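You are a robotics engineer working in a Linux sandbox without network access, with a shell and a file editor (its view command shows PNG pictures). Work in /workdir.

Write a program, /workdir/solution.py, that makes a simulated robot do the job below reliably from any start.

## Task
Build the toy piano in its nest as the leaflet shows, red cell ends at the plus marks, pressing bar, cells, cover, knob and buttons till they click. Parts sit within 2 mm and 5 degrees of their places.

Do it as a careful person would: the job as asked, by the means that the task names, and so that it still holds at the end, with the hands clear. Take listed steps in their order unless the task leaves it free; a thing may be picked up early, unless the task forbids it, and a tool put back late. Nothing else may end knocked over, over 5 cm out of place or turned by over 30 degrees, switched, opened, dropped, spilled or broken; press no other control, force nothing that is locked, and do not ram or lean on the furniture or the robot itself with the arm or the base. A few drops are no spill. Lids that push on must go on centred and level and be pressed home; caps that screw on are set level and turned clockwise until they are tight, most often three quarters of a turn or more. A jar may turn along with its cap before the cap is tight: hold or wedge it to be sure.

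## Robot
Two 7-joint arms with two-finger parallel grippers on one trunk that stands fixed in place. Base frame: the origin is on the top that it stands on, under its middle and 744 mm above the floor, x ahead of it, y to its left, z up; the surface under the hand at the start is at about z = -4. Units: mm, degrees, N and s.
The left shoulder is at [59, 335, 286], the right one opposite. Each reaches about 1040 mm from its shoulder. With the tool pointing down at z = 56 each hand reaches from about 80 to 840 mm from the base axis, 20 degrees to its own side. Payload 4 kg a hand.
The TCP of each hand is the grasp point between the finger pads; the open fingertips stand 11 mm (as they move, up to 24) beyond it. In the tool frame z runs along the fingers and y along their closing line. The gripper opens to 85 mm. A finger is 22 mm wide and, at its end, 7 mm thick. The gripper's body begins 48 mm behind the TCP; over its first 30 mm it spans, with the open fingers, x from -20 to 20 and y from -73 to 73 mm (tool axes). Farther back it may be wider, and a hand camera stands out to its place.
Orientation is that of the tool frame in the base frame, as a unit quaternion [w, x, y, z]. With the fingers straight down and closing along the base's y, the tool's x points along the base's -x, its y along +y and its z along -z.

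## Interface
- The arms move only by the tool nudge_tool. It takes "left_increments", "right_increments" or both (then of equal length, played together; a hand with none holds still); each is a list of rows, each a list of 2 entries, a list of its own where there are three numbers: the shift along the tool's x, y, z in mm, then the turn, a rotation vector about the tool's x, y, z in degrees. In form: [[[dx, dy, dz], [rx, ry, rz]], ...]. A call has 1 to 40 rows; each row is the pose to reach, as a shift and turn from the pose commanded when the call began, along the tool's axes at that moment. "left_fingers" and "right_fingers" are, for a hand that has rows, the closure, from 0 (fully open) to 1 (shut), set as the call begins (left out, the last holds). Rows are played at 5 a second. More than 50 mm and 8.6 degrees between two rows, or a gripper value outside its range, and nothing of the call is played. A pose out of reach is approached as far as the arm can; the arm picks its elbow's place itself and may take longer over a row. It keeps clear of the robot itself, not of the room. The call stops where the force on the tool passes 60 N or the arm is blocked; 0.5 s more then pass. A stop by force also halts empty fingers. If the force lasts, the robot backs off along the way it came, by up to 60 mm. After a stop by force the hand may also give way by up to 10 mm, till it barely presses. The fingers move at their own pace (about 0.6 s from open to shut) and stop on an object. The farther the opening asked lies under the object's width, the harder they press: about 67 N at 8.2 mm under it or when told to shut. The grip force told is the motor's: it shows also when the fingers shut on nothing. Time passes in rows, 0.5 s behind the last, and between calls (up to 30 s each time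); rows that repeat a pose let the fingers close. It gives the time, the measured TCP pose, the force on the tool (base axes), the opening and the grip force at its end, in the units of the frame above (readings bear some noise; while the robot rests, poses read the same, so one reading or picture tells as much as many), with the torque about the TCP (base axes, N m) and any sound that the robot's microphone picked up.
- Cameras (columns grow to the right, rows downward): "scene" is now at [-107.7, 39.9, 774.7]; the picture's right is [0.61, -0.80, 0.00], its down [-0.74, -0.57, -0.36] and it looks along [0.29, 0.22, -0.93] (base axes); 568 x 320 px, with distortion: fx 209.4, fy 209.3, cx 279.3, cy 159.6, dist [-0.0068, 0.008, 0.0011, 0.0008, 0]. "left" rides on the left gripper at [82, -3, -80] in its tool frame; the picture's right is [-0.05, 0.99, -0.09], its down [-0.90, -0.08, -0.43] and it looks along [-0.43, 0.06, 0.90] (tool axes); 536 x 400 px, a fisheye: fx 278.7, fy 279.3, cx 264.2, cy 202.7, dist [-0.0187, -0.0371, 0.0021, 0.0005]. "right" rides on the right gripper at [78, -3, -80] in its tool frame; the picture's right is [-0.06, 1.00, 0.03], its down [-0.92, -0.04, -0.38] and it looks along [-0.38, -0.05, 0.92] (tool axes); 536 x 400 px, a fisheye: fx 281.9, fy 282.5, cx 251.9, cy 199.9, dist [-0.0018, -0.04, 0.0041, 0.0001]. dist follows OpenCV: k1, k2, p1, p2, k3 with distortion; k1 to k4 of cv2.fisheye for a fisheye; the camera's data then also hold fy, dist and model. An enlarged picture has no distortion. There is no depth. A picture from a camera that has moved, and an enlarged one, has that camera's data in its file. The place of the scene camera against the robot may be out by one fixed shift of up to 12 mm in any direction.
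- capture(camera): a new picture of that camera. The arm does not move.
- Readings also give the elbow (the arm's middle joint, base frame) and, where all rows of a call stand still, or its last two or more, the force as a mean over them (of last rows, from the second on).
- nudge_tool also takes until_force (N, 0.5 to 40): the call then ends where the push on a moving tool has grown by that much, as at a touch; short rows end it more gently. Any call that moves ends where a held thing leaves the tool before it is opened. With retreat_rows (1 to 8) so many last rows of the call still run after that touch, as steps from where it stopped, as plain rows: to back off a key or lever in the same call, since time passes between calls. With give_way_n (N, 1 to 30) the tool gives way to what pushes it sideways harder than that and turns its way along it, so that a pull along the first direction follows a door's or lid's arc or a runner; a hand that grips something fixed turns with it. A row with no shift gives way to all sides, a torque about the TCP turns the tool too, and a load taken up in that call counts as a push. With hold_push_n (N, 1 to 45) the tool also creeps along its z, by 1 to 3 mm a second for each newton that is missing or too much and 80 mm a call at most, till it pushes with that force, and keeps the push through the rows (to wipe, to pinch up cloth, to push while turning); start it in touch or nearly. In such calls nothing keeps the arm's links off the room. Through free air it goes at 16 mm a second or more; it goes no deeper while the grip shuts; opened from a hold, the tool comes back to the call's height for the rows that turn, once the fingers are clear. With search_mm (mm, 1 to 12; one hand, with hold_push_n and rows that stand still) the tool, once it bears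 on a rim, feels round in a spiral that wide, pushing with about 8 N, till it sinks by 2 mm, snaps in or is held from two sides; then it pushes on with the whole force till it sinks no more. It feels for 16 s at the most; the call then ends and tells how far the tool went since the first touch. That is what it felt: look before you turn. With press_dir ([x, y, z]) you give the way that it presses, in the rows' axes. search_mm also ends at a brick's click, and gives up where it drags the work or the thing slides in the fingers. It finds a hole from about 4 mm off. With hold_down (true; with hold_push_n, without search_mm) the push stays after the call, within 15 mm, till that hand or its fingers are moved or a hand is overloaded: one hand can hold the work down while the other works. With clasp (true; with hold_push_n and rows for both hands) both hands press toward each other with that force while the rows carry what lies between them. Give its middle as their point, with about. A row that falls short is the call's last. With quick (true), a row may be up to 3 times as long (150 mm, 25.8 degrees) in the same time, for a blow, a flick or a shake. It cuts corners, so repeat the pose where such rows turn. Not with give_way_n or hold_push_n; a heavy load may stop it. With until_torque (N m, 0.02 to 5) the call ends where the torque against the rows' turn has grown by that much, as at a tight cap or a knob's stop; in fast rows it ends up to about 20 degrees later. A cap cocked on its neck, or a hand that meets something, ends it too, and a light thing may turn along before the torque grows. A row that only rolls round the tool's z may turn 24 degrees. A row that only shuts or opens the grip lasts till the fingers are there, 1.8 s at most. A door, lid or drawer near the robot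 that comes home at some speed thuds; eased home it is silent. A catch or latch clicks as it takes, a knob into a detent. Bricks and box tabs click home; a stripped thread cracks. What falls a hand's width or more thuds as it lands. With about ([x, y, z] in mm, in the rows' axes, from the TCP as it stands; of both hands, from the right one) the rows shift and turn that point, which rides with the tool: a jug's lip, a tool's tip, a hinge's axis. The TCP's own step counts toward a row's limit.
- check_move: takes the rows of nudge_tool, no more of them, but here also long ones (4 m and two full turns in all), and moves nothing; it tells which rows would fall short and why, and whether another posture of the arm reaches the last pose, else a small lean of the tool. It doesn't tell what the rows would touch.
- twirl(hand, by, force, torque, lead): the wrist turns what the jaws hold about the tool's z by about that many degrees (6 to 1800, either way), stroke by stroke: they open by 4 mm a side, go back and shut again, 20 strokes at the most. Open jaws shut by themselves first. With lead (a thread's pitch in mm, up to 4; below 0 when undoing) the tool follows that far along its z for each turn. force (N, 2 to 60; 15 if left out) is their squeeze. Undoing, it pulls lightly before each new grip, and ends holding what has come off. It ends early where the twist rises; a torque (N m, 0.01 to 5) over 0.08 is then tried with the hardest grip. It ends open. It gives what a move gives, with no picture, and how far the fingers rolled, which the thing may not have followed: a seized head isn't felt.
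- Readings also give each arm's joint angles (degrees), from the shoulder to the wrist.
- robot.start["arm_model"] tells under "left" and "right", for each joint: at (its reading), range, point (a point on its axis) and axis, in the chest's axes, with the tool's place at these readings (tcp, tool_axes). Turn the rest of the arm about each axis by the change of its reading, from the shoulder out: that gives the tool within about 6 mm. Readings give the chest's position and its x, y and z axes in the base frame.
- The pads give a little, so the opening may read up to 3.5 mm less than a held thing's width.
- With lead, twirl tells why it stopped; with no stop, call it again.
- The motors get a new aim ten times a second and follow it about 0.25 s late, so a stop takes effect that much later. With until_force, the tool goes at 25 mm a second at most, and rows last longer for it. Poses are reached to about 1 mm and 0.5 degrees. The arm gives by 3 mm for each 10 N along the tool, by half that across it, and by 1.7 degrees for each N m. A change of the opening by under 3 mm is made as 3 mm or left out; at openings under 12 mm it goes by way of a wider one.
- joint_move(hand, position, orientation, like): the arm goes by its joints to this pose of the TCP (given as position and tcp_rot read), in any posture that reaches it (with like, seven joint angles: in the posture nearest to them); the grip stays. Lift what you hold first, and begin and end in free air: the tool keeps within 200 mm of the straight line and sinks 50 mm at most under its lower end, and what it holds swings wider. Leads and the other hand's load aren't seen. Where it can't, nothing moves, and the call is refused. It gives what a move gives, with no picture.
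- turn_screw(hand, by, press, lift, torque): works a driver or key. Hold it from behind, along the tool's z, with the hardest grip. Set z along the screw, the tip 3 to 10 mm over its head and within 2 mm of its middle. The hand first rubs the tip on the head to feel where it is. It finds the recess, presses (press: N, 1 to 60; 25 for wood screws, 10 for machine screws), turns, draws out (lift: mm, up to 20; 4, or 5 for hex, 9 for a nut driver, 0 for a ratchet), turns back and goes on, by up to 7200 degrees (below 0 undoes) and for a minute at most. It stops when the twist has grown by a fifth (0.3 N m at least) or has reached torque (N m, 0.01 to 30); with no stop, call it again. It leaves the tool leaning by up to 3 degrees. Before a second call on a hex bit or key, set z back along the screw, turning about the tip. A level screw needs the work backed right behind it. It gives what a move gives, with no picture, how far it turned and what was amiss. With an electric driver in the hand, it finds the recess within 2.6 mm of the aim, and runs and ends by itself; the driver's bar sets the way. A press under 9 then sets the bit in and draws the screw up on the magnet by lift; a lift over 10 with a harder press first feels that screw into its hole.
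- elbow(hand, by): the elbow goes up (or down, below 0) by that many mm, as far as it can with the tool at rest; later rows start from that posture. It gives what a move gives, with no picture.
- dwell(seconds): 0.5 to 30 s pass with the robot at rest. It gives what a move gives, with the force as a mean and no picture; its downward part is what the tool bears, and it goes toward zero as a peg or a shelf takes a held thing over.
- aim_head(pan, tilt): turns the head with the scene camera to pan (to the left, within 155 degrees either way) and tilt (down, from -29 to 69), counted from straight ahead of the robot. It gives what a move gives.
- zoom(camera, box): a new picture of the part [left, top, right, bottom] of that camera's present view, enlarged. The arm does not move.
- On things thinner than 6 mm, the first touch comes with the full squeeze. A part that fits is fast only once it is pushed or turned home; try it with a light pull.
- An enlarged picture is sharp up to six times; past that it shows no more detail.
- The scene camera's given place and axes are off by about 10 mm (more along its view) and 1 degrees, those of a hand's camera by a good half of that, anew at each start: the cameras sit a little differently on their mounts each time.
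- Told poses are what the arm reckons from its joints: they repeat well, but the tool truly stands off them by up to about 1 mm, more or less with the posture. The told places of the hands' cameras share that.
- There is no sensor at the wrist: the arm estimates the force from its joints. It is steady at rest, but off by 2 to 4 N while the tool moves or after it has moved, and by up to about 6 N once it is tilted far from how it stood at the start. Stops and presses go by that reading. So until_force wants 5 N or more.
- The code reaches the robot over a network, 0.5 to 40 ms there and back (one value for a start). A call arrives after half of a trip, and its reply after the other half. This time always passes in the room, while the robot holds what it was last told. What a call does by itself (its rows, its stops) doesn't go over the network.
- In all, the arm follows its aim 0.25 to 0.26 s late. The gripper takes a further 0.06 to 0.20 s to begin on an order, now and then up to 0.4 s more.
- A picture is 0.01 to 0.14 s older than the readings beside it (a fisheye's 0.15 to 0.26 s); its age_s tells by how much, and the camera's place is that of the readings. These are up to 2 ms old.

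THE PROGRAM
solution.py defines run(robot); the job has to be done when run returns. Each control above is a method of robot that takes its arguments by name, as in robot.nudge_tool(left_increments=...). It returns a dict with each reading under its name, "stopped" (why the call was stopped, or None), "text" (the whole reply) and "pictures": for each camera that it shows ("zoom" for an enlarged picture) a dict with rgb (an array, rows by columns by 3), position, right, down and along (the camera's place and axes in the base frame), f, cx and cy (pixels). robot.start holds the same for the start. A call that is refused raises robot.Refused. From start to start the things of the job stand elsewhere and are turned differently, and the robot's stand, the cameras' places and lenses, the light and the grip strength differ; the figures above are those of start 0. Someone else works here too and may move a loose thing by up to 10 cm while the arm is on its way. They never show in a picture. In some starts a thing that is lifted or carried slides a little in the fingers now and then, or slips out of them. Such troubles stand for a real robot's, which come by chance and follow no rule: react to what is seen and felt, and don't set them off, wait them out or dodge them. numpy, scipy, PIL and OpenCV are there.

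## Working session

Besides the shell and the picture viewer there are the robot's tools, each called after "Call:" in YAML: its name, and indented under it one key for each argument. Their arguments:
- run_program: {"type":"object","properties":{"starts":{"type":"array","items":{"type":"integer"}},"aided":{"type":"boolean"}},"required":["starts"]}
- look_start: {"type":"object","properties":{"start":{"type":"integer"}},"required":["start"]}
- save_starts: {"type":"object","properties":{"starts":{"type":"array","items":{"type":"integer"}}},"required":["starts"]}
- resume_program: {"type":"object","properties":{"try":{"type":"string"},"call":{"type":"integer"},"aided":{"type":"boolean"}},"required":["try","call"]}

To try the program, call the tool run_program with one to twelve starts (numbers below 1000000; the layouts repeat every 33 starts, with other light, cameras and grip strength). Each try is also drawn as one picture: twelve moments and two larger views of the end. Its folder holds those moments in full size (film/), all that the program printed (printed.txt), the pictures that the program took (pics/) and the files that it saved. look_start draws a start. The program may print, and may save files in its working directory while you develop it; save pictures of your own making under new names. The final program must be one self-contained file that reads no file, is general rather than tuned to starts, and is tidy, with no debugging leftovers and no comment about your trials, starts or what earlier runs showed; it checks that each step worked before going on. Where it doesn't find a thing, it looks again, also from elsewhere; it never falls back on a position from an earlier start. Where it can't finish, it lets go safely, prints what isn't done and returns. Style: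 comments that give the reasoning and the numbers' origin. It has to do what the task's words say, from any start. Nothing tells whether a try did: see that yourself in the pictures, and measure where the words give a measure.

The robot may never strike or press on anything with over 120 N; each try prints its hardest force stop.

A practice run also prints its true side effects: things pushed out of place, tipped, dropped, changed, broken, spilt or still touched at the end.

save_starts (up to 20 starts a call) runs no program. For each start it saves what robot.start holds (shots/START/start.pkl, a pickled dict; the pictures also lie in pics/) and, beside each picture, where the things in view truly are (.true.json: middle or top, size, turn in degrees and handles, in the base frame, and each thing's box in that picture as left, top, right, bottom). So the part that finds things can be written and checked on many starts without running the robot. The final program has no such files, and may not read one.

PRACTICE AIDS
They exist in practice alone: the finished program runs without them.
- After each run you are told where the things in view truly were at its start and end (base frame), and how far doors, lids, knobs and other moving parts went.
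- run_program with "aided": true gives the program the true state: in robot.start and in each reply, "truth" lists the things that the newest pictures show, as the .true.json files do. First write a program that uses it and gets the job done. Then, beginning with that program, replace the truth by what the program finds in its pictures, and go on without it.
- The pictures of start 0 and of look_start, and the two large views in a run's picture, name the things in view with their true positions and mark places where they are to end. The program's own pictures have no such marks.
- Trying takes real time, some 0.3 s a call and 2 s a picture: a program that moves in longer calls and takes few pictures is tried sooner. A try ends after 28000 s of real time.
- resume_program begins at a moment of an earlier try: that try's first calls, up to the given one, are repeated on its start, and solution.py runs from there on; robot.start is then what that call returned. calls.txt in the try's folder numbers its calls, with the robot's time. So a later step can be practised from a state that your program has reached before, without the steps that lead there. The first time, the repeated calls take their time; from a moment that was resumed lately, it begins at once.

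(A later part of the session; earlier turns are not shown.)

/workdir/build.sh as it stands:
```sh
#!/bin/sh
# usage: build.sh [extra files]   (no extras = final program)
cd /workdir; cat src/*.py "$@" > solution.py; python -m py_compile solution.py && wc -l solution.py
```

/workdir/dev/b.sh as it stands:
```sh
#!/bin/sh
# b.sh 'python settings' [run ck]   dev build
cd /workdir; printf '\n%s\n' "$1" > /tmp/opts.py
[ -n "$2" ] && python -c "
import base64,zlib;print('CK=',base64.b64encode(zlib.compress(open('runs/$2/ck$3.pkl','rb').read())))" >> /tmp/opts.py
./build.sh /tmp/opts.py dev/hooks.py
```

```bash
cd /workdir && cat dev/hooks.py && dev/b.sh 'UPTO=15; FALL=("cell 3",359,172,-97)' 053_start274 493
```

```text
# ======== dev hooks ========
import pickle as _pk, time as _tm, traceback as _tb, sys as _sys
np.set_printoptions(suppress=True,linewidth=200,precision=2)
LOG=[]; _memo={}; _keep=[]; _OUT=open('dev.txt','w'); RIG=[None]; NV=[0]
def D(*a):
    _print('%6.1f'%(RIG[0].readings['time'] if RIG[0] else 0),*a,file=_OUT,flush=True)
def _conv(o):
    if isinstance(o,(Shape,View)):
        if o.__dict__.get('_rec',(0,))[0]!=id(o):
            d={k:v for k,v in o.__dict__.items() if k!='_rec'}
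            if isinstance(o,View):
                d={k:v for k,v in d.items() if k in('rgb','f','centre','size','pose','blockers','n','who','time')}; d['rgb']=cv2.imencode('.png',o.rgb)[1].tobytes()
            o._rec=(id(o),{'__c':type(o).__name__,**_conv(d)})
        return o._rec[1]
    if isinstance(o,Body): return {'__c':'Body',**_conv(o.__dict__)}
    if isinstance(o,dict): return {k:_conv(v) for k,v in o.items()}
    if isinstance(o,(list,tuple)): return [_conv(v) for v in o]
    if isinstance(o,np.ndarray): return o.copy()
    return o
Shape.__getstate__=lambda s:{k:v for k,v in s.__dict__.items() if k!='_rec'}
def _who(n=2):
    f=_sys._getframe(n); out=[]
    while f and len(out)<3:
        if not f.f_code.co_name.startswith(('<','_')): out.append(f.f_code.co_name)
        f=f.f_back
    return '<'.join(out)
_look=Arm.look
def _look2(self,*a,**k):
    v=_look(self,*a,**k); v.n=NV[0]; NV[0]+=1; v.who=self.side+' '+_who(); v.time=self.rig.readings['time']; LOG.append(('view',_conv(v),self.rig.readings.get('truth'))); D(' view',v.n,v.who); return v
Arm.look=_look2
_fit=fit
def fit(body,views,doubt,others=(),search=None,**k):
    r=_fit(body,views,doubt,others,search,**k); E=inv(body.pose)@r.pose
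    if _who().startswith(('pinned_down','marks_found')) or 'fallen' in _who() or 'refined' in _who() or (_who().startswith('best_fit') and len(body.shape.rows)==len(STRIP.shape.rows)): return r
    LOG.append(('fit',_conv(dict(body=body,views=views,doubt=doubt,others=list(others),search=search,**k)),_conv(r),_who()))
    D('  fit#%d'%(len(LOG)-1),_who(),[getattr(v,'n',-1) for v in views],'sc %.2f n %d'%(r.score,r.count),'d',E[:3,3],rotvec(E),'s %.3f'%r.scale); return r
_bf=best_fit
def best_fit(kind,body,views,doubt,others=(),**k):
    r=_bf(kind,body,views,doubt,others,**k); E=inv(body.pose)@r.pose
    if kind is STRIP:
        LOG.append(('fit',_conv(dict(body=replace(body,shape=r.shape),views=views,doubt=doubt,others=list(others),**k)),_conv(r),_who()))
        D('  fit#%d'%(len(LOG)-1),_who(),[getattr(v,'n',-1) for v in views],'sc %.2f n %d'%(r.score,r.count),'d',E[:3,3],rotvec(E),'curl',[c for c in range(-60,30) if strip_shape(c) is r.shape])
    return r
_spot=spot
def spot(view,part,*a,**k):
    r=_spot(view,part,*a,**k)
    if r: D('  spot',view.n,part.name,' '.join('%.2f%s'%(b.score,b.middle[:2].round().astype(int)) for b in r))
    return r
_call=Rig.call
def _call2(self,name,**a):
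    RIG[0]=self
    try: r=_call(self,name,**a)
    except Setback as e: D('REFUSED',e); raise
    self.n=getattr(self,'n',0)+1
    if name in('nudge_tool','joint_move','elbow'):
        h=a.get('hand') or ('left' if 'left_increments' in a else 'right')
        extra={k:v for k,v in r.items() if 'joints allow' not in k and 'stops so far' not in k and not k.startswith(('left_','right_','chest','head')) and k not in('text','time','pictures','truth','stopped')}
        D('   c%d'%self.n,name[:5],h[0],_who(3),len(a.get(h+'_increments',[])),{k:np.round(v,2).tolist() for k,v in a.items() if not k.endswith(('increments','fingers')) and name=='nudge_tool'} or '','p',r[h+'_position'],'F',r[h+'_ft_force'],'o',r[h+'_opening'],r[h+'_grip_force'],'q',np.round(r[h+'_joint angles']).astype(int).tolist(),('STOP '+str(r['stopped'])) if r['stopped'] else '',extra or '')
    return r
Rig.call=_call2
_print=print
def print(*a,**k):
    if 'DROPS' not in globals(): _print(*a,**k)
    if not k: D('SETBACK' if 'is built' not in str(a[0]) else 'DONE',*a)
def _wrap(cls,name,before=None,after=None):
    f=getattr(cls,name)
    def _w(*a,**k):
        if before: before(*a)
        r=f(*a,**k)
        if after: after(r,*a)
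        return r
    setattr(cls,name,_w)
class _P(_pk.Pickler):
    def persistent_id(s,o):
        if o is RIG[0].robot: return 'robot'
        if isinstance(o,Kind): return [k for k,v in globals().items() if v is o][0]
        if isinstance(o,type) and globals().get(o.__name__) is o: return o.__name__
def _ck(job,part):
    job.rig.readings['pictures']=None; job.rig.readings.pop('truth',None)
    for a in job.arms: a.lens={**a.lens,'rgb':np.zeros(a.lens['rgb'].shape[:2]+(0,))}
    if not any(e[0]=='base' for e in LOG):
        LOG.append(('base',_conv(job.table.base))); D('PARTS',[p.name for p in job.parts],[yaw_of(p.seat) for p in job.parts if p.kind is CELL],job.piano.scale,job.piano.pose[:3,3],yaw_of(job.piano.pose))
    with open('ck%d.pkl'%job.rig.n,'wb') as f: _P(f).dump(job)
    D('TRY ck%d'%job.rig.n,part.name,'astray'*part.astray)
_wrap(Job,'advance',_ck)
def _plan(r,job,part,v):
    c,s=r
    if c is None: return D("PLAN",part.name,part.body.middle,"tilt 0 SLIDE")
    m=c.manner; D('PLAN',part.name,part.body.middle,'tilt %.0f'%tilt_of(part.body.pose),m.arm.side,type(m.grip).__name__,np.array(m.grip.place),m.grip.width,m.heading,m.tilt,'%.0f'%c.cost,'sp%d'%c.spare,'loc',job.piano.local(part.body.middle).round(),'yaw %.0f'%yaw_of(inv(job.piano.pose)@part.body.pose),'sl %.0f'%-apply(inv(c.take),np.append(m.grip.place,0)[:3]*part.body.scale)[0],'lean %.0f'%np.degrees(np.arcsin((part.body.pose@c.take)[2,1])),'' if s is None else ('ASIDE',s[:3,3]))
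_wrap(Job,'plan',None,_plan)
_fallen=fallen
def fallen(views,part,guess,piano):
    t=_tm.process_time(); r=_fallen(views,part,guess,piano); LOG.append(('fallen',_conv(dict(views=views,others=[piano],kind=part.kind.name,hue=part.hue,guess=guess)),_conv(r),''))
    D('FALLEN #%d'%(len(LOG)-1),part.name,[v.n for v in views],'sc %.2f n %d'%(r.score,r.count),r.middle,'up',r.pose[2,:3],'cpu %.0f'%(_tm.process_time()-t),[(t['centre'],t['tilt']) for t in RIG[0].readings.get('truth') or [] if t['name'].split()[-1]==part.kind.name.split()[-1] and np.linalg.norm(t['centre']-r.middle)<60]); return r
if 'DROPS' in globals():
    _play=Arm.play; _cur=[None]; _wrap(Job,'advance',lambda j,p:_cur.__setitem__(0,p))
    _goal={}; _done=set()
    def _ins(job,p,arm):
        if p.name not in _done and any(n in p.name for n in DROPS):
            _done.add(p.name); rng=np.random.default_rng(int(abs(arm.pose[0,3])*10+RIG[0].readings['time']*10)); seat=job.seat(p).pose[:2,3]
            _goal[p.name]=(seat,np.linalg.norm((arm.pose@arm.load.pose)[:2,3]-seat)*(1-rng.uniform(*globals().get('SHARE',(0.3,0.97)))))
    _wrap(Job,'insert',_ins)
    def _play2(self,poses,opening=None,**o):
        if self.load and _cur[0].name in _goal:
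            seat,d=_goal[_cur[0].name]; ks=[k for k,T in enumerate(poses) if np.linalg.norm((T@self.load.pose)[:2,3]-seat)<d+25]
            if ks:
                k=max(ks[0],1); del _goal[_cur[0].name]; _play(self,poses[:k]); D('DROPPED',_cur[0].name); return _play(self,poses[k:k+4]+[poses[:k+4][-1]]*2,max(self.opening+8,12.5))
        return _play(self,poses,opening,**o)
    Arm.play=_play2
if 'CK' in globals():
    def run(robot):
        import io,base64,zlib
        u=_pk.Unpickler(io.BytesIO(zlib.decompress(base64.b64decode(CK)))); u.persistent_load=lambda k: robot if k=='robot' else globals()[k]
        job=u.load(); RIG[0]=job.rig; job.rig.readings.update(robot.start); job.table.bare=np.uint8(job.table.bare)
        for p in job.parts:
            for k,v in Part('',KEY,None).__dict__.items(): p.__dict__.setdefault(k,v)
        if 'FALL' in globals():
            for a in job.arms: a.aim,a.aim_readings,a.load=a.pose,1,None; a.parked=a.pose[2,3]>290 and abs(a.pose[1,3])>600
            p=[p for p in job.parts if p.name==FALL[0]][0]
            p.body=Body(p.kind.laid,flat(*FALL[1:3],job.room.table+20,FALL[3]),job.piano.scale); p.astray=p.located=p.dropped=True
            if p.kind.long:
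                b=job.table.sightings[p.looks][0]; p.home=flat(*b.pose[:3,3],yaw_of(b.pose)); job.table.forget(b)
        if 'resumed' in globals(): return resumed(job)
        job.table.unseen,un=job.table.unseen*0,job.table.unseen
        def _once(j,p):
            if un is not None and not hasattr(j,'_u'): j._u=1; j.table.unseen=un
        job.__dict__.pop('_u',None); _wrap(Job,'install',_once); job.build()
_inst=Job.install
def _inst2(self,part):
    if not part.seated and self.parts.index(part)<globals().get('UPTO',99):
        try: _inst(self,part)
        except Lost as e:
            if 'DROPS' not in globals(): raise
            D('LOST',e)
Job.install=_inst2
_run=run
def run(robot):
    t=_tm.process_time()
    try: _run(robot)
    except BaseException: D(_tb.format_exc()); _print(_tb.format_exc().splitlines()[-1])
    finally:
        _pk.dump(LOG,open('log.pkl','wb')); D('END cpu %.0f'%(_tm.process_time()-t),'views',NV[0])
if 'WATCH' in globals():
    _wrap(Rig,'call',None,lambda r,*a: (t:=[(t['centre'],t['tilt'],t['yaw'],t['foot_top_z']) for t in (RIG[0].robot.capture(camera=WATCH[1]).get('truth') or []) if WATCH[0] in t['name']]) and D('     T',t) if a[1]=='nudge_tool' and len(_who(4).split('fly'))==1 else None)
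2926 solution.py
```

Call:
resume_program:
  try: "052_start274"
  call: 754
  aided: true

```text
start 274: the program ran to its end; ended at 1686 s after 67 calls; force stops 0; side effects: none; picture: runs/055_start274/film.png
truly, at the start (base frame, mm): contact board middle [467.0, 197.0, 7.0], turned 84.0 degrees; dome strip middle [520.0, 191.0, 8.0], turned -98.0 degrees; red piano key middle [347.0, 537.0, 3.0], turned -89.0 degrees; orange piano key middle [516.0, 440.0, 3.0], turned 66.0 degrees; yellow piano key middle [351.0, 613.0, 3.0], turned -124.0 degrees; green piano key middle [533.0, 599.0, 3.0], turned -129.0 degrees; teal piano key middle [656.0, 457.0, -1.0], turned -4.0 degrees; blue piano key middle [156.0, 379.0, -1.0], turned 17.0 degrees; purple piano key middle [658.0, 678.0, -1.0], turned 80.0 degrees; pink piano key middle [248.0, 622.0, -1.0], turned -15.0 degrees; large speaker middle [497.0, -200.0, -1.0], turned -128.0 degrees; key bar middle [557.0, 197.0, 10.0], turned 85.0 degrees; dry cell middle [378.0, 30.0, -1.0], turned -91.0 degrees; dry cell middle [383.0, -66.0, 5.0], turned -24.0 degrees; dry cell middle [395.0, -251.0, 5.0], turned -139.0 degrees; piano cover middle [199.0, -72.0, 15.0], turned -123.0 degrees
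truly, at the end (base frame, mm): contact board middle [282.0, 223.0, 6.0], turned 82.0 degrees; dome strip middle [282.0, 223.0, 11.0], turned -97.0 degrees; red piano key middle [321.0, 312.0, 22.0], turned -98.0 degrees; orange piano key middle [317.0, 285.0, 22.0], turned -97.0 degrees; yellow piano key middle [314.0, 259.0, 22.0], turned -98.0 degrees; green piano key middle [310.0, 233.0, 22.0], turned -97.0 degrees; teal piano key middle [307.0, 207.0, 22.0], turned -97.0 degrees; blue piano key middle [304.0, 180.0, 22.0], turned -97.0 degrees; purple piano key middle [300.0, 154.0, 22.0], turned -98.0 degrees; pink piano key middle [296.0, 128.0, 22.0], turned -97.0 degrees; large speaker middle [399.0, 299.0, 9.0], turned 89.0 degrees; key bar middle [350.0, 214.0, 31.0], turned -98.0 degrees; dry cell middle [380.0, 142.0, 14.0], turned -97.0 degrees; dry cell middle [386.0, 192.0, 14.0], turned -97.0 degrees; dry cell middle [393.0, 243.0, 13.0], turned -98.0 degrees; piano cover middle [199.0, -72.0, 15.0], turned -123.0 degrees
All parts are fitted, but these do not look right: cover, purple knob, red button, yellow button, green button.
```

```bash
cd /workdir && grep -E "TRY|PLAN|FALLEN|SETBACK|STOP" runs/055_start274/dev.txt | sed 's/q \[[^]]*\]//' | cut -c1-250; dev/b.sh 'UPTO=2; FALL=("dome strip",410,-100,-115)' 053_start266 94; sed -n 100,125p runs/052_start266/calls.txt | cut -c1-200; head -20 runs/052_start266/printed.txt
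```

```text
1565.0 TRY ck493 cell 3 astray
1576.0 FALLEN #4 cell 3 [2, 1, 0] sc 0.96 n 444 [359.57 172.71   9.36] up [0.01 0.   1.  ] cpu 2 [([359.0, 172.0, 10.0], 45), ([386.0, 192.0, 14.0], 13)]
1576.0 PLAN cell 3 [359.57 172.71   9.36] tilt 0 left Pinch [0 0 0] 50.4 90 0 6 sp8 loc [42. 16.  7.] yaw 0 sl 4 lean 0 
1607.4    c512 nudge l move<feel<set_aside 11 {'until_force': 8} p [338.5, -52.3, 17.2] F [-0.3, -1.3, 0.3] o 47.7 74.7  STOP stopped in row 9 (left hand): the force on the tool changed by as much as was asked; the commanded pose now lies on the row'
1610.1 TRY ck514 cell 3 astray
1639.1 FALLEN #13 cell 3 [6, 5, 4] sc 0.91 n 578 [334.23 -49.12  -1.41] up [0. 0. 1.] cpu 2 [([334.0, -50.0, -1.0], 38)]
1639.1 PLAN cell 3 [334.23 -49.12  -1.41] tilt 0 right Grip [0 0] 14.3 180 0 0 sp8 loc [278.  20.  -4.] yaw -23 sl -0 lean 0 
1664.9    c539 nudge r move<feel<insert 10 {'until_force': 8} p [379.6, 141.1, 38.8] F [1.7, -1.2, -0.1] o 13.6 53.5  STOP stopped in row 9 (right hand): the force on the tool changed by as much as was asked; the commanded pose now lies on the row's 
1674.4 SETBACK All parts are fitted, but these do not look right: cover, purple knob, red button, yellow button, green button.
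2926 solution.py
100 219.5 s nudge_tool
101 219.5 s zoom
102 227.1 s nudge_tool
103 229.2 s nudge_tool
104 229.2 s zoom
105 231.3 s nudge_tool
106 233.0 s nudge_tool
107 234.1 s nudge_tool
108 235.4 s nudge_tool
109 239.0 s nudge_tool
110 240.1 s nudge_tool
111 241.4 s nudge_tool
112 246.1 s nudge_tool
113 248.3 s elbow
114 249.4 s nudge_tool
115 249.4 s zoom
116 253.6 s nudge_tool
117 253.6 s zoom
118 256.0 s nudge_tool
119 256.0 s zoom
120 270.0 s zoom
121 273.8 s nudge_tool
122 274.9 s elbow
123 276.0 s nudge_tool
124 276.0 s zoom
125 280.5 s nudge_tool
dome strip: it slipped out of the fingers
dome strip: it is not where it was thought to be
dome strip: it is not where it was thought to be
dome strip: it is not where it was thought to be
dome strip: it is not where it was thought to be
dome strip: it is not where it was thought to be
dome strip: it is not where it was thought to be
dome strip: it is not where it was thought to be
dome strip: no finger can get at it
dome strip: it is not where it was thought to be
dome strip: no finger can get at it
dome strip: no finger can get at it
dome strip: no finger can get at it
dome strip: no finger can get at it
Stopped, as the dome strip could not be fitted. Not fitted: dome strip, red key, orange key, yellow key, green key, teal key, blue key, purple key, pink key, key bar, speaker, cell 1, cell 2, cell 3, cover, purple knob, red button, yellow button, green button.
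```

```bash
cd /workdir && cat src/d_vision.py src/e_detect.py
```

```text
# ---------------------------------------------------------------------------
# Pictures, and fitting the wire models to their edges.
# ---------------------------------------------------------------------------
def camera_pose(picture):
    T = shift(picture["position"])
    axes = np.column_stack([picture["right"], picture["down"], picture["along"]])
    T[:3, :3] = Rotation.from_matrix(axes).as_matrix()
    return T


def sample(image, uv):
    grid = uv.reshape(uv.shape[0], -1, 2).astype(np.float32)
    values = cv2.remap(image, grid, None, cv2.INTER_LINEAR, borderMode=cv2.BORDER_REPLICATE)
    return values.reshape(uv.shape[:-1] + image.shape[2:])


class View:
    """An enlarged picture (which has no distortion) with its camera's pose and what blocks its sight."""

    def __init__(self, picture, pose, blockers=()):
        self.rgb = picture["rgb"]
        self.f = picture["f"]
        self.centre = np.array([picture["cx"], picture["cy"]])
        self.size = np.array(self.rgb.shape[1::-1])
        self.pose = pose
        self.blockers = list(blockers)
        self.smooth = cv2.GaussianBlur(self.rgb.astype(np.float32), (0, 0), 0.8)

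    @property
    def eye(self):
        return self.pose[:3, 3]

    def carried(self, T):
        view = copy.copy(self)
        view.pose, view.blockers = T @ self.pose, [body.carried(T) for body in self.blockers]
        return view

    @cached_property
    def hsv(self):
        """Hue, saturation and brightness. Table, trays and paper are grey, which gives the colour cast."""
        px = self.smooth[::6, ::6].reshape(-1, 3)
        px = px[(px.min(1) > 45) & (px.max(1) < 245) & (px.min(1) > 0.68 * px.max(1))]
        cast = np.median(px / px.mean(1, keepdims=True), axis=0) if len(px) > 300 else np.float32(1)
        return cv2.cvtColor(self.smooth / cast, cv2.COLOR_RGB2HSV)

    @cached_property
    def open(self):
        """The pixels that no blocker covers."""
        return self.silhouette([body.world(corners) for body in self.blockers for corners in body.shape.solids()]) == 0

    @cached_property
    def steps(self):
        """The pixels on sharp edges; shadows and the table's grain are softer."""
        return cv2.Canny(cv2.GaussianBlur(self.rgb, (0, 0), 1.0), 30, 60, L2gradient=True) > 0

    @cached_property
    def details(self):
        """The sharp edges, without those that run straight for 100 pixels (some 35 mm), as the rims of the flat trays do."""
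        mask = cv2.dilate(np.uint8(self.steps), np.ones((2, 2)))
        lines = cv2.HoughLinesP(mask, 1, np.pi / 720, 70, minLineLength=100, maxLineGap=3)
        for line in () if lines is None else lines.reshape(-1, 2, 2).tolist():
            cv2.line(mask, *line, 0, 7)
        return self.steps & (mask > 0)

    @cached_property
    def grain(self):
        """The step, in grey levels a pixel, that grain alone seldom reaches. A third of any picture is plain."""
        slopes = np.linalg.norm(self.smooth[::4, 2:] - self.smooth[::4, :-2], axis=2) / 2
        return max(2.2, 2.8 * np.percentile(slopes, 35))

    @cached_property
    def edge_distances(self):
        """For normals in steps of 22.5 degrees, how many pixels away the nearest edge with such a normal is."""
        slopes = cv2.Sobel(self.smooth, -1, 1, 0) + 1j * cv2.Sobel(self.smooth, -1, 0, 1)
        doubled = np.angle(np.sum(slopes ** 2, axis=2), deg=True)
        edges = cv2.Canny(np.uint8(self.smooth), 6 * self.grain, 12 * self.grain, L2gradient=True) > 0
        return np.array([cv2.distanceTransform(np.uint8(~edges | (np.abs(wrap(doubled - 45 * k)) > 45)), cv2.DIST_L2, 3)
                         for k in range(8)])

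    def silhouette(self, solids):
        mask = np.zeros(self.rgb.shape[:2], np.uint8)
        for corners in solids:
            uv, depth = self.project(corners)
            if depth.min() > 1:
                cv2.fillConvexPoly(mask, cv2.convexHull(np.rint(uv).astype(np.int32)), 1)
        return mask

    def chroma(self):
        """From 0 to 1, how surely each pixel is coloured; in the dark, grain alone gives some saturation."""
        return np.clip((self.hsv[..., 1] - 0.15 - 8 / (self.hsv[..., 2] + 1)) / 0.12, 0, 1)

    def tint(self, hue):
        """From 0 to 1, how surely each pixel has that hue. The kit's colours lie at least 23 degrees apart."""
        return np.clip((20 - np.abs(wrap(self.hsv[..., 0] - hue))) / 6, 0, 1) * self.chroma()

    def darkness(self):
        return -np.log(self.hsv[..., 2] + 15)

    def hue_at(self, points):
        x, y = np.clip(np.rint(self.project(points)[0]), 0, self.size - 1).astype(int).T
        h, s, _ = self.hsv[y, x].T
        return float(np.angle(np.sum(s ** 2 * np.exp(1j * np.radians(h))), deg=True))

    def project(self, points):
        q = apply(inv(self.pose), points)
        depth = np.maximum(q[..., 2], 1.0)
        return self.f * q[..., :2] / depth[..., None] + self.centre, depth

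    def shows(self, uv, border=3):
        return np.all((uv > border) & (uv < self.size - 1 - border), axis=-1)

    def sees(self, points):
        return self.shows(self.project(points)[0]) & ~self.blocked(points, margin=2)

    def on_level(self, uv, z):
        """Where the rays of these pixels meet the level z."""
        xy = (np.asarray(uv, float) - self.centre) / self.f
        ray = np.concatenate([xy, np.ones(xy.shape[:-1] + (1,))], axis=-1) @ self.pose[:3, :3].T
        return self.eye + ray * ((z - self.eye[2]) / np.minimum(ray[..., 2:], -0.05))

    def blocked(self, points, others=(), margin=0.7):
        hidden = np.zeros(len(points), bool)
        for body in self.blockers + list(others):
            hidden |= body.shape.hides(body.local(points), body.local(self.eye), margin)
        return hidden


@dataclass
class Edges:
    """The edge points of a body that a view shows, each with the picture's edges across it."""
    view: View
    index: np.ndarray
    points: np.ndarray
    uv: np.ndarray
    normal: np.ndarray
    mm_per_px: np.ndarray
    offsets: np.ndarray = None
    strength: np.ndarray = None

    def moved(self, body):
        """How far each point goes along its normal, in pixels, when the body stands so."""
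        return np.sum((self.view.project(body.world(self.points))[0] - self.uv) * self.normal, axis=1)


def visible_edges(body, view, others=()):
    eye = body.local(view.eye)
    points, facing, outline = body.shape.seen_from(eye)
    # A rounded edge is sharp only as an outline; seen face on, its place depends on the light.
    facing &= outline | (body.shape.rows[:, 12] < 0.7)
    uv, depth = view.project(body.world(points))
    index = np.flatnonzero(facing & view.shows(uv) & (depth > 20))
    index = index[~body.shape.hides(points[index], eye)]
    index = index[~view.blocked(body.world(points[index]), others)]
    along = view.project(body.world(points[index] + 0.1 * body.shape.rows[index, 3:6]))[0] - uv[index]
    lengthwise = np.linalg.norm(along, axis=1) * depth[index] / view.f > 0.025
    index, along = index[lengthwise], unit(along[lengthwise])
    return Edges(view, index, points[index], uv[index], along[:, ::-1] * (1, -1), depth[index] / view.f)


def find_edges(edges, reach, keep=6):
    """Notes the sharpest colour steps within reach (mm) across each edge point."""
    half = int(np.clip(reach / np.median(edges.mm_per_px), 3, 70)) + 2
    steps = np.arange(-half, half + 1)
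    line = edges.uv[:, None] + steps[None, :, None] * edges.normal[:, None]
    along = (edges.normal[:, ::-1] * (1, -1))[:, None]
    profile = sum(sample(edges.view.smooth, line + along * k) for k in (-1.2, 0, 1.2)) / 3
    slope = np.linalg.norm(profile[:, 2:] - profile[:, :-2], axis=2) / 2
    before, middle, after = slope[:, :-2], slope[:, 1:-1], slope[:, 2:]
    peaks = np.where((middle >= before) & (middle > after), middle, 0)
    where = steps[2:-2] + 0.5 * (before - after) / np.minimum(before - 2 * middle + after, -1e-6) * (peaks > 0)
    best = np.argsort(-peaks, axis=1)[:, :keep]
    edges.offsets = np.take_along_axis(where, best, axis=1)
    peaks = np.take_along_axis(peaks, best, axis=1)
    edges.strength = peaks ** 4 / (peaks ** 4 + edges.view.grain ** 4) * (0.6 + 0.4 * peaks / (peaks + 10))
    return edges


def nearest_edges(edges, moved, width):
    """For each point, the miss (mm) to its likeliest edge, and that edge's weight."""
    miss = (edges.offsets - moved[:, None]) * edges.mm_per_px[:, None]
    width = np.maximum(width, 0.7 * edges.mm_per_px)[:, None]
    weight = edges.strength * np.exp(-0.5 * (miss / width) ** 2)
    best = np.argmax(weight, axis=1)[:, None]
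    return np.take_along_axis(miss, best, 1)[:, 0], np.take_along_axis(weight, best, 1)[:, 0]


def nudged(body, x):
    """The body shifted and turned along its pivot's axes, and scaled."""
    move = body.pivot @ shift(x[:3]) @ turn(x[3:6]) @ inv(body.pivot)
    return replace(body, pose=body.pose @ move, scale=body.scale + x[6])


def centred(body):
    return replace(body, pivot=shift(body.shape.corners().mean(0) * body.scale))


def sighted(body, view):
    """The body with its pivot's z along the line of sight, the direction in which that view tells its place least."""
    axes = shift(body.middle) @ toward(view.eye - body.middle) @ turn(Z * yaw_of(body.pose))
    return replace(body, pivot=inv(body.pose) @ axes)


def turned(body, attitude):
    """The body turned about its own middle."""
    middle = centred(body).pivot
    return replace(body, pose=body.pose @ middle @ attitude @ inv(middle))


def rescaled(body, view, scale):
    """The body at another scale, and so much nearer or farther that it looks the same."""
    return replace(body.carried(shift((body.pose[:3, 3] - view.eye) * (scale / body.scale - 1))), scale=scale)


def fit(body, views, doubt, others=(), search=None, widths=(1.2, 0.6, 0.3, 0.2)):
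    """Moves the body until its edges lie on those of the views.

    doubt: how far its x, y, z, three turns and scale may be off (0: not at all).
    search: ranges of the same seven values to be tried out in full beforehand.
    """
    doubt = np.array(doubt, float)
    free = np.flatnonzero(doubt)
    x = np.zeros(7)

    def gather(reach):
        here = nudged(body, x)
        found = [visible_edges(here, view, others) for view in views]
        found = [find_edges(e, reach) for e in found if len(e.index) > 3]
        slopes = [np.column_stack([e.moved(nudged(body, x + 1e-3 * row)) for row in np.eye(7)]) * 1e3
                  for e in found]
        return found, slopes

    if search is not None:
        tries = np.array(list(itertools.product(*[np.atleast_1d(r) for r in search])), np.float32)
        found, slopes = gather(1.0)
        if found:
            reach = max(np.percentile((np.abs(J) @ np.abs(tries).max(0)) * e.mm_per_px, 90)
                        for e, J in zip(found, slopes))
            x = tries[np.argmax(sum(votes(find_edges(e, reach + 1, 12), J, tries, widths[0] * 0.6)
                                    for e, J in zip(found, slopes)))].astype(float)
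    for width in widths:
        found, slopes = gather(2.5 * width)
        if not found:
            return replace(body, score=0.0, count=0)
        J = np.vstack([J * e.mm_per_px[:, None] for e, J in zip(found, slopes)])[:, free]
        # An edge is placed to about a pixel, and neighbouring points err alike: hence 0.3 mm at best.
        noise = np.concatenate([np.hypot(0.3, 1.5 * e.mm_per_px) for e in found])
        begin = x.copy()
        for _ in range(5):
            pairs = [nearest_edges(e, S @ (x - begin), width) for e, S in zip(found, slopes)]
            miss, weight = (np.concatenate(a) for a in zip(*pairs))
            weighted = J.T * (weight / noise ** 2)
            normal = weighted @ J + np.diag(doubt[free] ** -2)
            x[free] += np.linalg.solve(normal, weighted @ miss - x[free] / doubt[free] ** 2)
    return replace(nudged(body, x), score=float(np.mean(np.minimum(weight / 0.4, 1))), count=len(weight))


def votes(edges, slopes, tries, width):
    """For each small move to be tried, how well the edge points would then meet the picture's edges."""
    some = slice(None, None, max(1, len(edges.index) // 250))
    steps = np.arange(-72, 73)
    width = np.maximum(width / edges.mm_per_px[some], 1.0)[:, None, None]
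    table = np.max(edges.strength[some, :, None]
                   * np.exp(-0.5 * ((edges.offsets[some, :, None] - steps) / width) ** 2), axis=1)
    total = np.zeros(len(tries))
    for row, slope in zip(table, slopes[some].astype(np.float32)):
        total += row[np.clip(np.rint(tries @ slope).astype(int) + 72, 0, 144)]
    return total


def closeness(edges, moves, width):
    """From 0 to 1, how near each edge point comes to an edge that runs its way, for moves by (point, u or v, try)."""
    u, v = np.clip(edges.uv[..., None] + moves + 0.5, 0, edges.view.size[:, None] - 1).astype(int).swapaxes(0, 1)
    direction = np.rint(np.arctan2(edges.normal[:, 1:], edges.normal[:, :1]) * 8 / np.pi).astype(int) % 8
    return 1 / (1 + (edges.view.edge_distances[direction, v, u] * edges.mm_per_px[:, None] / width) ** 2)


def shaken(body, views, spread):
    """A random search that closes in on the best match. It is coarser than a fit, but reaches much farther.

    spread: the likely errors of the body's x, y, z and three turns.
    """
    chance = np.random.default_rng(0)
    sparse = replace(body, shape=body.shape.only(slice(None, None, 1 + len(body.shape.rows) // 200)))
    found = [visible_edges(sparse, view) for view in views]
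    slopes = [np.stack([e.view.project(nudged(body, row).world(e.points))[0] - e.uv for row in np.eye(7)[:6]], axis=-1)
              for e in found]
    best = np.zeros((1, 6))
    for share, width in ((1, 3), (0.45, 2), (0.2, 1.2), (0.08, 0.8)):
        tries = chance.choice(best, 1200) + chance.normal(size=(1200, 6)) * spread * share
        total = sum(closeness(e, slope @ tries.T, width).sum(0) for e, slope in zip(found, slopes))
        best = tries[np.argsort(-total)[:15]]
    return replace(nudged(body, np.append(best[0], 0)), score=total.max() / (1 + sum(len(e.index) for e in found)))


def span(reach, step):
    count = int(round(reach / step))
    return np.arange(-count, count + 1) * step


# ---------------------------------------------------------------------------
# Finding things roughly: their silhouettes are tried on a picture laid out flat.
# ---------------------------------------------------------------------------
class Plan:
    """A view laid out on the level z, north up being +y, within reach of a middle."""

    def __init__(self, view, z, middle, reach, cell):
        self.view, self.z, self.cell = view, z, cell
        corners = view.on_level(np.array([(0, 0), (1, 0), (0, 1), (1, 1)]) * view.size, z)[:, :2]
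        self.origin = np.maximum(corners.min(0), np.asarray(middle[:2]) - reach)
        end = np.maximum(np.minimum(corners.max(0), np.asarray(middle[:2]) + reach), self.origin + 8 * cell)
        x, y = np.meshgrid(*(np.arange(a, b, cell) for a, b in zip(self.origin, end)))
        self.uv = view.project(np.dstack([x, y, np.full_like(x, z)]))[0]
        self.valid = view.shows(self.uv, 1)

    def lay(self, image):
        return sample(image, self.uv)

    def sources(self, likeness, soft):
        """The divergence of the likeness's gradient, clipped so that every clear edge counts alike.

        Its sum over a silhouette is the length of outline along which likeness falls outward.
        """
        image = cv2.GaussianBlur(self.lay(likeness.astype(np.float32)), (0, 0), 0.9)
        gy, gx = np.gradient(image)
        weight = self.valid / (np.hypot(gx, gy) + soft)
        return -(np.gradient(gx * weight, axis=1) + np.gradient(gy * weight, axis=0)).astype(np.float32)

    def rings(self, radius, count):
        """The middles and scores of the best circles of that radius, be they lighter or darker than the ground."""
        gy, gx = np.gradient(cv2.GaussianBlur(self.lay(self.view.darkness()), (0, 0), 0.7))
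        # Squared, a slope and its opposite are the same complex number.
        slopes = (gx + 1j * gy) ** 2 / (gx ** 2 + gy ** 2 + 0.02 ** 2) * self.valid
        steps = span(radius + 4, self.cell)
        offsets = steps + 1j * steps[:, None]
        ring = np.exp(-0.5 * ((np.abs(offsets) - radius) / 1.2) ** 2)
        ring = ring / ring.sum() * np.exp(2j * np.angle(offsets))
        scores = sum(cv2.filter2D(part(slopes).astype(np.float32), -1, part(ring)) for part in (np.real, np.imag))
        return [(self.origin + np.array(peak) * self.cell, score) for peak, score in peaks_of(scores, count, 20 / self.cell)]


def peaks_of(scores, count, apart):
    for _ in range(count):
        _, score, _, peak = cv2.minMaxLoc(scores)
        cv2.circle(scores, peak, int(apart), -1.0, -1)
        yield peak, score


def stencil(plan, body, solids, half):
    """The body's silhouette on the plan, in a square around the body's origin."""
    fine = np.zeros((4 * (2 * half + 1),) * 2, np.uint8)
    eye = plan.view.eye
    for corners in solids:
        p = body.world(corners)
        shadow = eye[:2] + (p - eye)[:, :2] * (plan.z - eye[2]) / (p[:, 2:] - eye[2])
        px = ((shadow - body.pose[:2, 3]) / plan.cell + half + 0.5) * 4 - 0.5
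        cv2.fillConvexPoly(fine, cv2.convexHull(np.rint(px).astype(np.int32)), 255)
    return cv2.resize(fine, None, fx=0.25, fy=0.25, interpolation=cv2.INTER_AREA).astype(np.float32) / 255


def match_outline(plan, layers, body, reach, yaws, count=1):
    """The best places within reach of the body's for its silhouette, each scored from 0 to 1.

    layers: for each of its colours, the sources of that colour and the solids that have it.
    """
    half = int((np.linalg.norm(body.shape.corners(), axis=1).max() * body.scale + 15) / plan.cell)
    wide = half + int(reach / plan.cell)
    at = np.rint((body.pose[:2, 3] - plan.origin) / plan.cell)
    cut = np.float32([[1, 0, wide - at[0]], [0, 1, wide - at[1]]])
    windows = [cv2.warpAffine(sources, cut, (2 * wide + 1,) * 2) for sources, _ in layers]
    found = []
    for yaw in yaws:
        spin = turn(Z * (yaw - yaw_of(body.pose))) @ shift(-body.pose[:3, 3])
        masks = [stencil(plan, body.carried(shift(body.pose[:3, 3]) @ spin), solids, half) for _, solids in layers]
        scores = (sum(cv2.matchTemplate(window, mask, cv2.TM_CCORR) for window, mask in zip(windows, masks))
                  / sum(np.hypot(*np.gradient(mask)).sum() for mask in masks))
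        for peak, score in peaks_of(scores, min(count, 4), half / 4):
            place = plan.origin + (at + peak - (wide - half)) * plan.cell
            found.append(replace(body.carried(shift(*place, body.pose[2, 3]) @ spin), score=score))
    # Matches that differ by less than a fifth of the length and half of the width are the same one.
    corners, kept = body.shape.corners(), []
    for new in sorted(found, key=lambda new: -new.score):
        if len(kept) < count and all(np.any(np.abs(old.local(new.world(corners)) - corners)
                                            > np.ptp(corners, axis=0) * (0.2, 0.5, 1)) for old in kept):
            kept.append(new)
    return kept
```

```bash
cd /workdir && grep -n "^UPTO" solution.py | cut -c1-120; ls runs | tail -3
```

```text
2780:UPTO=2; FALL=("dome strip",410,-100,-115)
053_start274
054_start272
055_start274
```

Call:
resume_program:
  try: "052_start266"
  call: 111
  aided: true

```text
start 266: the program ran to its end; ended at 3390 s after 1160 calls; force stops 0; side effects: piano strip was dropped, not set down; picture: runs/056_start266/film.png
truly, at the start (base frame, mm): contact board middle [419.0, -106.0, 10.0], turned -86.0 degrees; dome strip middle [473.0, -110.0, 11.0], turned -94.0 degrees; red piano key middle [222.0, 404.0, 3.0], turned 110.0 degrees; orange piano key middle [333.0, 257.0, 6.0], turned 100.0 degrees; yellow piano key middle [268.0, 195.0, 6.0], turned 106.0 degrees; green piano key middle [431.0, 260.0, 6.0], turned 8.0 degrees; teal piano key middle [344.0, 131.0, 6.0], turned -109.0 degrees; blue piano key middle [587.0, 209.0, 3.0], turned 154.0 degrees; purple piano key middle [396.0, 380.0, 6.0], turned -79.0 degrees; pink piano key middle [182.0, 128.0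, 3.0], turned 23.0 degrees; large speaker middle [445.0, -556.0, 2.0], turned 63.0 degrees; key bar middle [512.0, -128.0, 13.0], turned 79.0 degrees; dry cell middle [358.0, -311.0, 12.0], turned 87.0 degrees; dry cell middle [353.0, -397.0, 12.0], turned 87.0 degrees; dry cell middle [275.0, -543.0, 3.0], turned -38.0 degrees; piano cover middle [182.0, -415.0, 19.0], turned -97.0 degrees
truly, at the end (base frame, mm): contact board middle [232.0, -91.0, 9.0], turned -95.0 degrees; dome strip middle [424.0, -118.0, 10.0], turned -114.0 degrees; red piano key middle [222.0, 404.0, 3.0], turned 110.0 degrees; orange piano key middle [333.0, 257.0, 6.0], turned 100.0 degrees; yellow piano key middle [268.0, 195.0, 6.0], turned 106.0 degrees; green piano key middle [431.0, 260.0, 6.0], turned 8.0 degrees; teal piano key middle [344.0, 131.0, 6.0], turned -109.0 degrees; blue piano key middle [587.0, 209.0, 3.0], turned 154.0 degrees; purple piano key middle [396.0, 380.0, 6.0], turned -79.0 degrees; pink piano key middle [182.0, 128.0, 3.0], turned 23.0 degrees; large speaker middle [445.0, -556.0, 2.0], turned 63.0 degrees; key bar middle [473.0, -125.0, 15.0], turned 87.0 degrees; dry cell middle [358.0, -311.0, 12.0], turned 87.0 degrees; dry cell middle [353.0, -397.0, 12.0], turned 87.0 degrees; dry cell middle [275.0, -543.0, 3.0], turned -38.0 degrees; piano cover middle [182.0, -415.0, 19.0], turned -97.0 degrees
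dome strip: it is not where it was thought to be
dome strip: it is not where it was thought to be
dome strip: it is not where it was thought to be
dome strip: it is not where it was thought to be
dome strip: it is not where it was thought to be
dome strip: it is not where it was thought to be
dome strip: it is not where it was thought to be
dome strip: it is not where it was thought to be
dome strip: it is not where it was thought to be
dome strip: it is not where it was thought to be
dome strip: the fingers met something beside it
dome strip: it is not where it was thought to be
dome strip: the fingers met something beside it
dome strip: it is not where it was thought to be
dome strip: it is not where it was thought to be
Stopped, as the dome strip could not be fitted. Not fitted: dome strip, red key, orange key, yellow key, green key, teal key, blue key, purple key, pink key, key bar, speaker, cell 1, cell 2, cell 3, cover, purple knob, red button, yellow button, green button.
```

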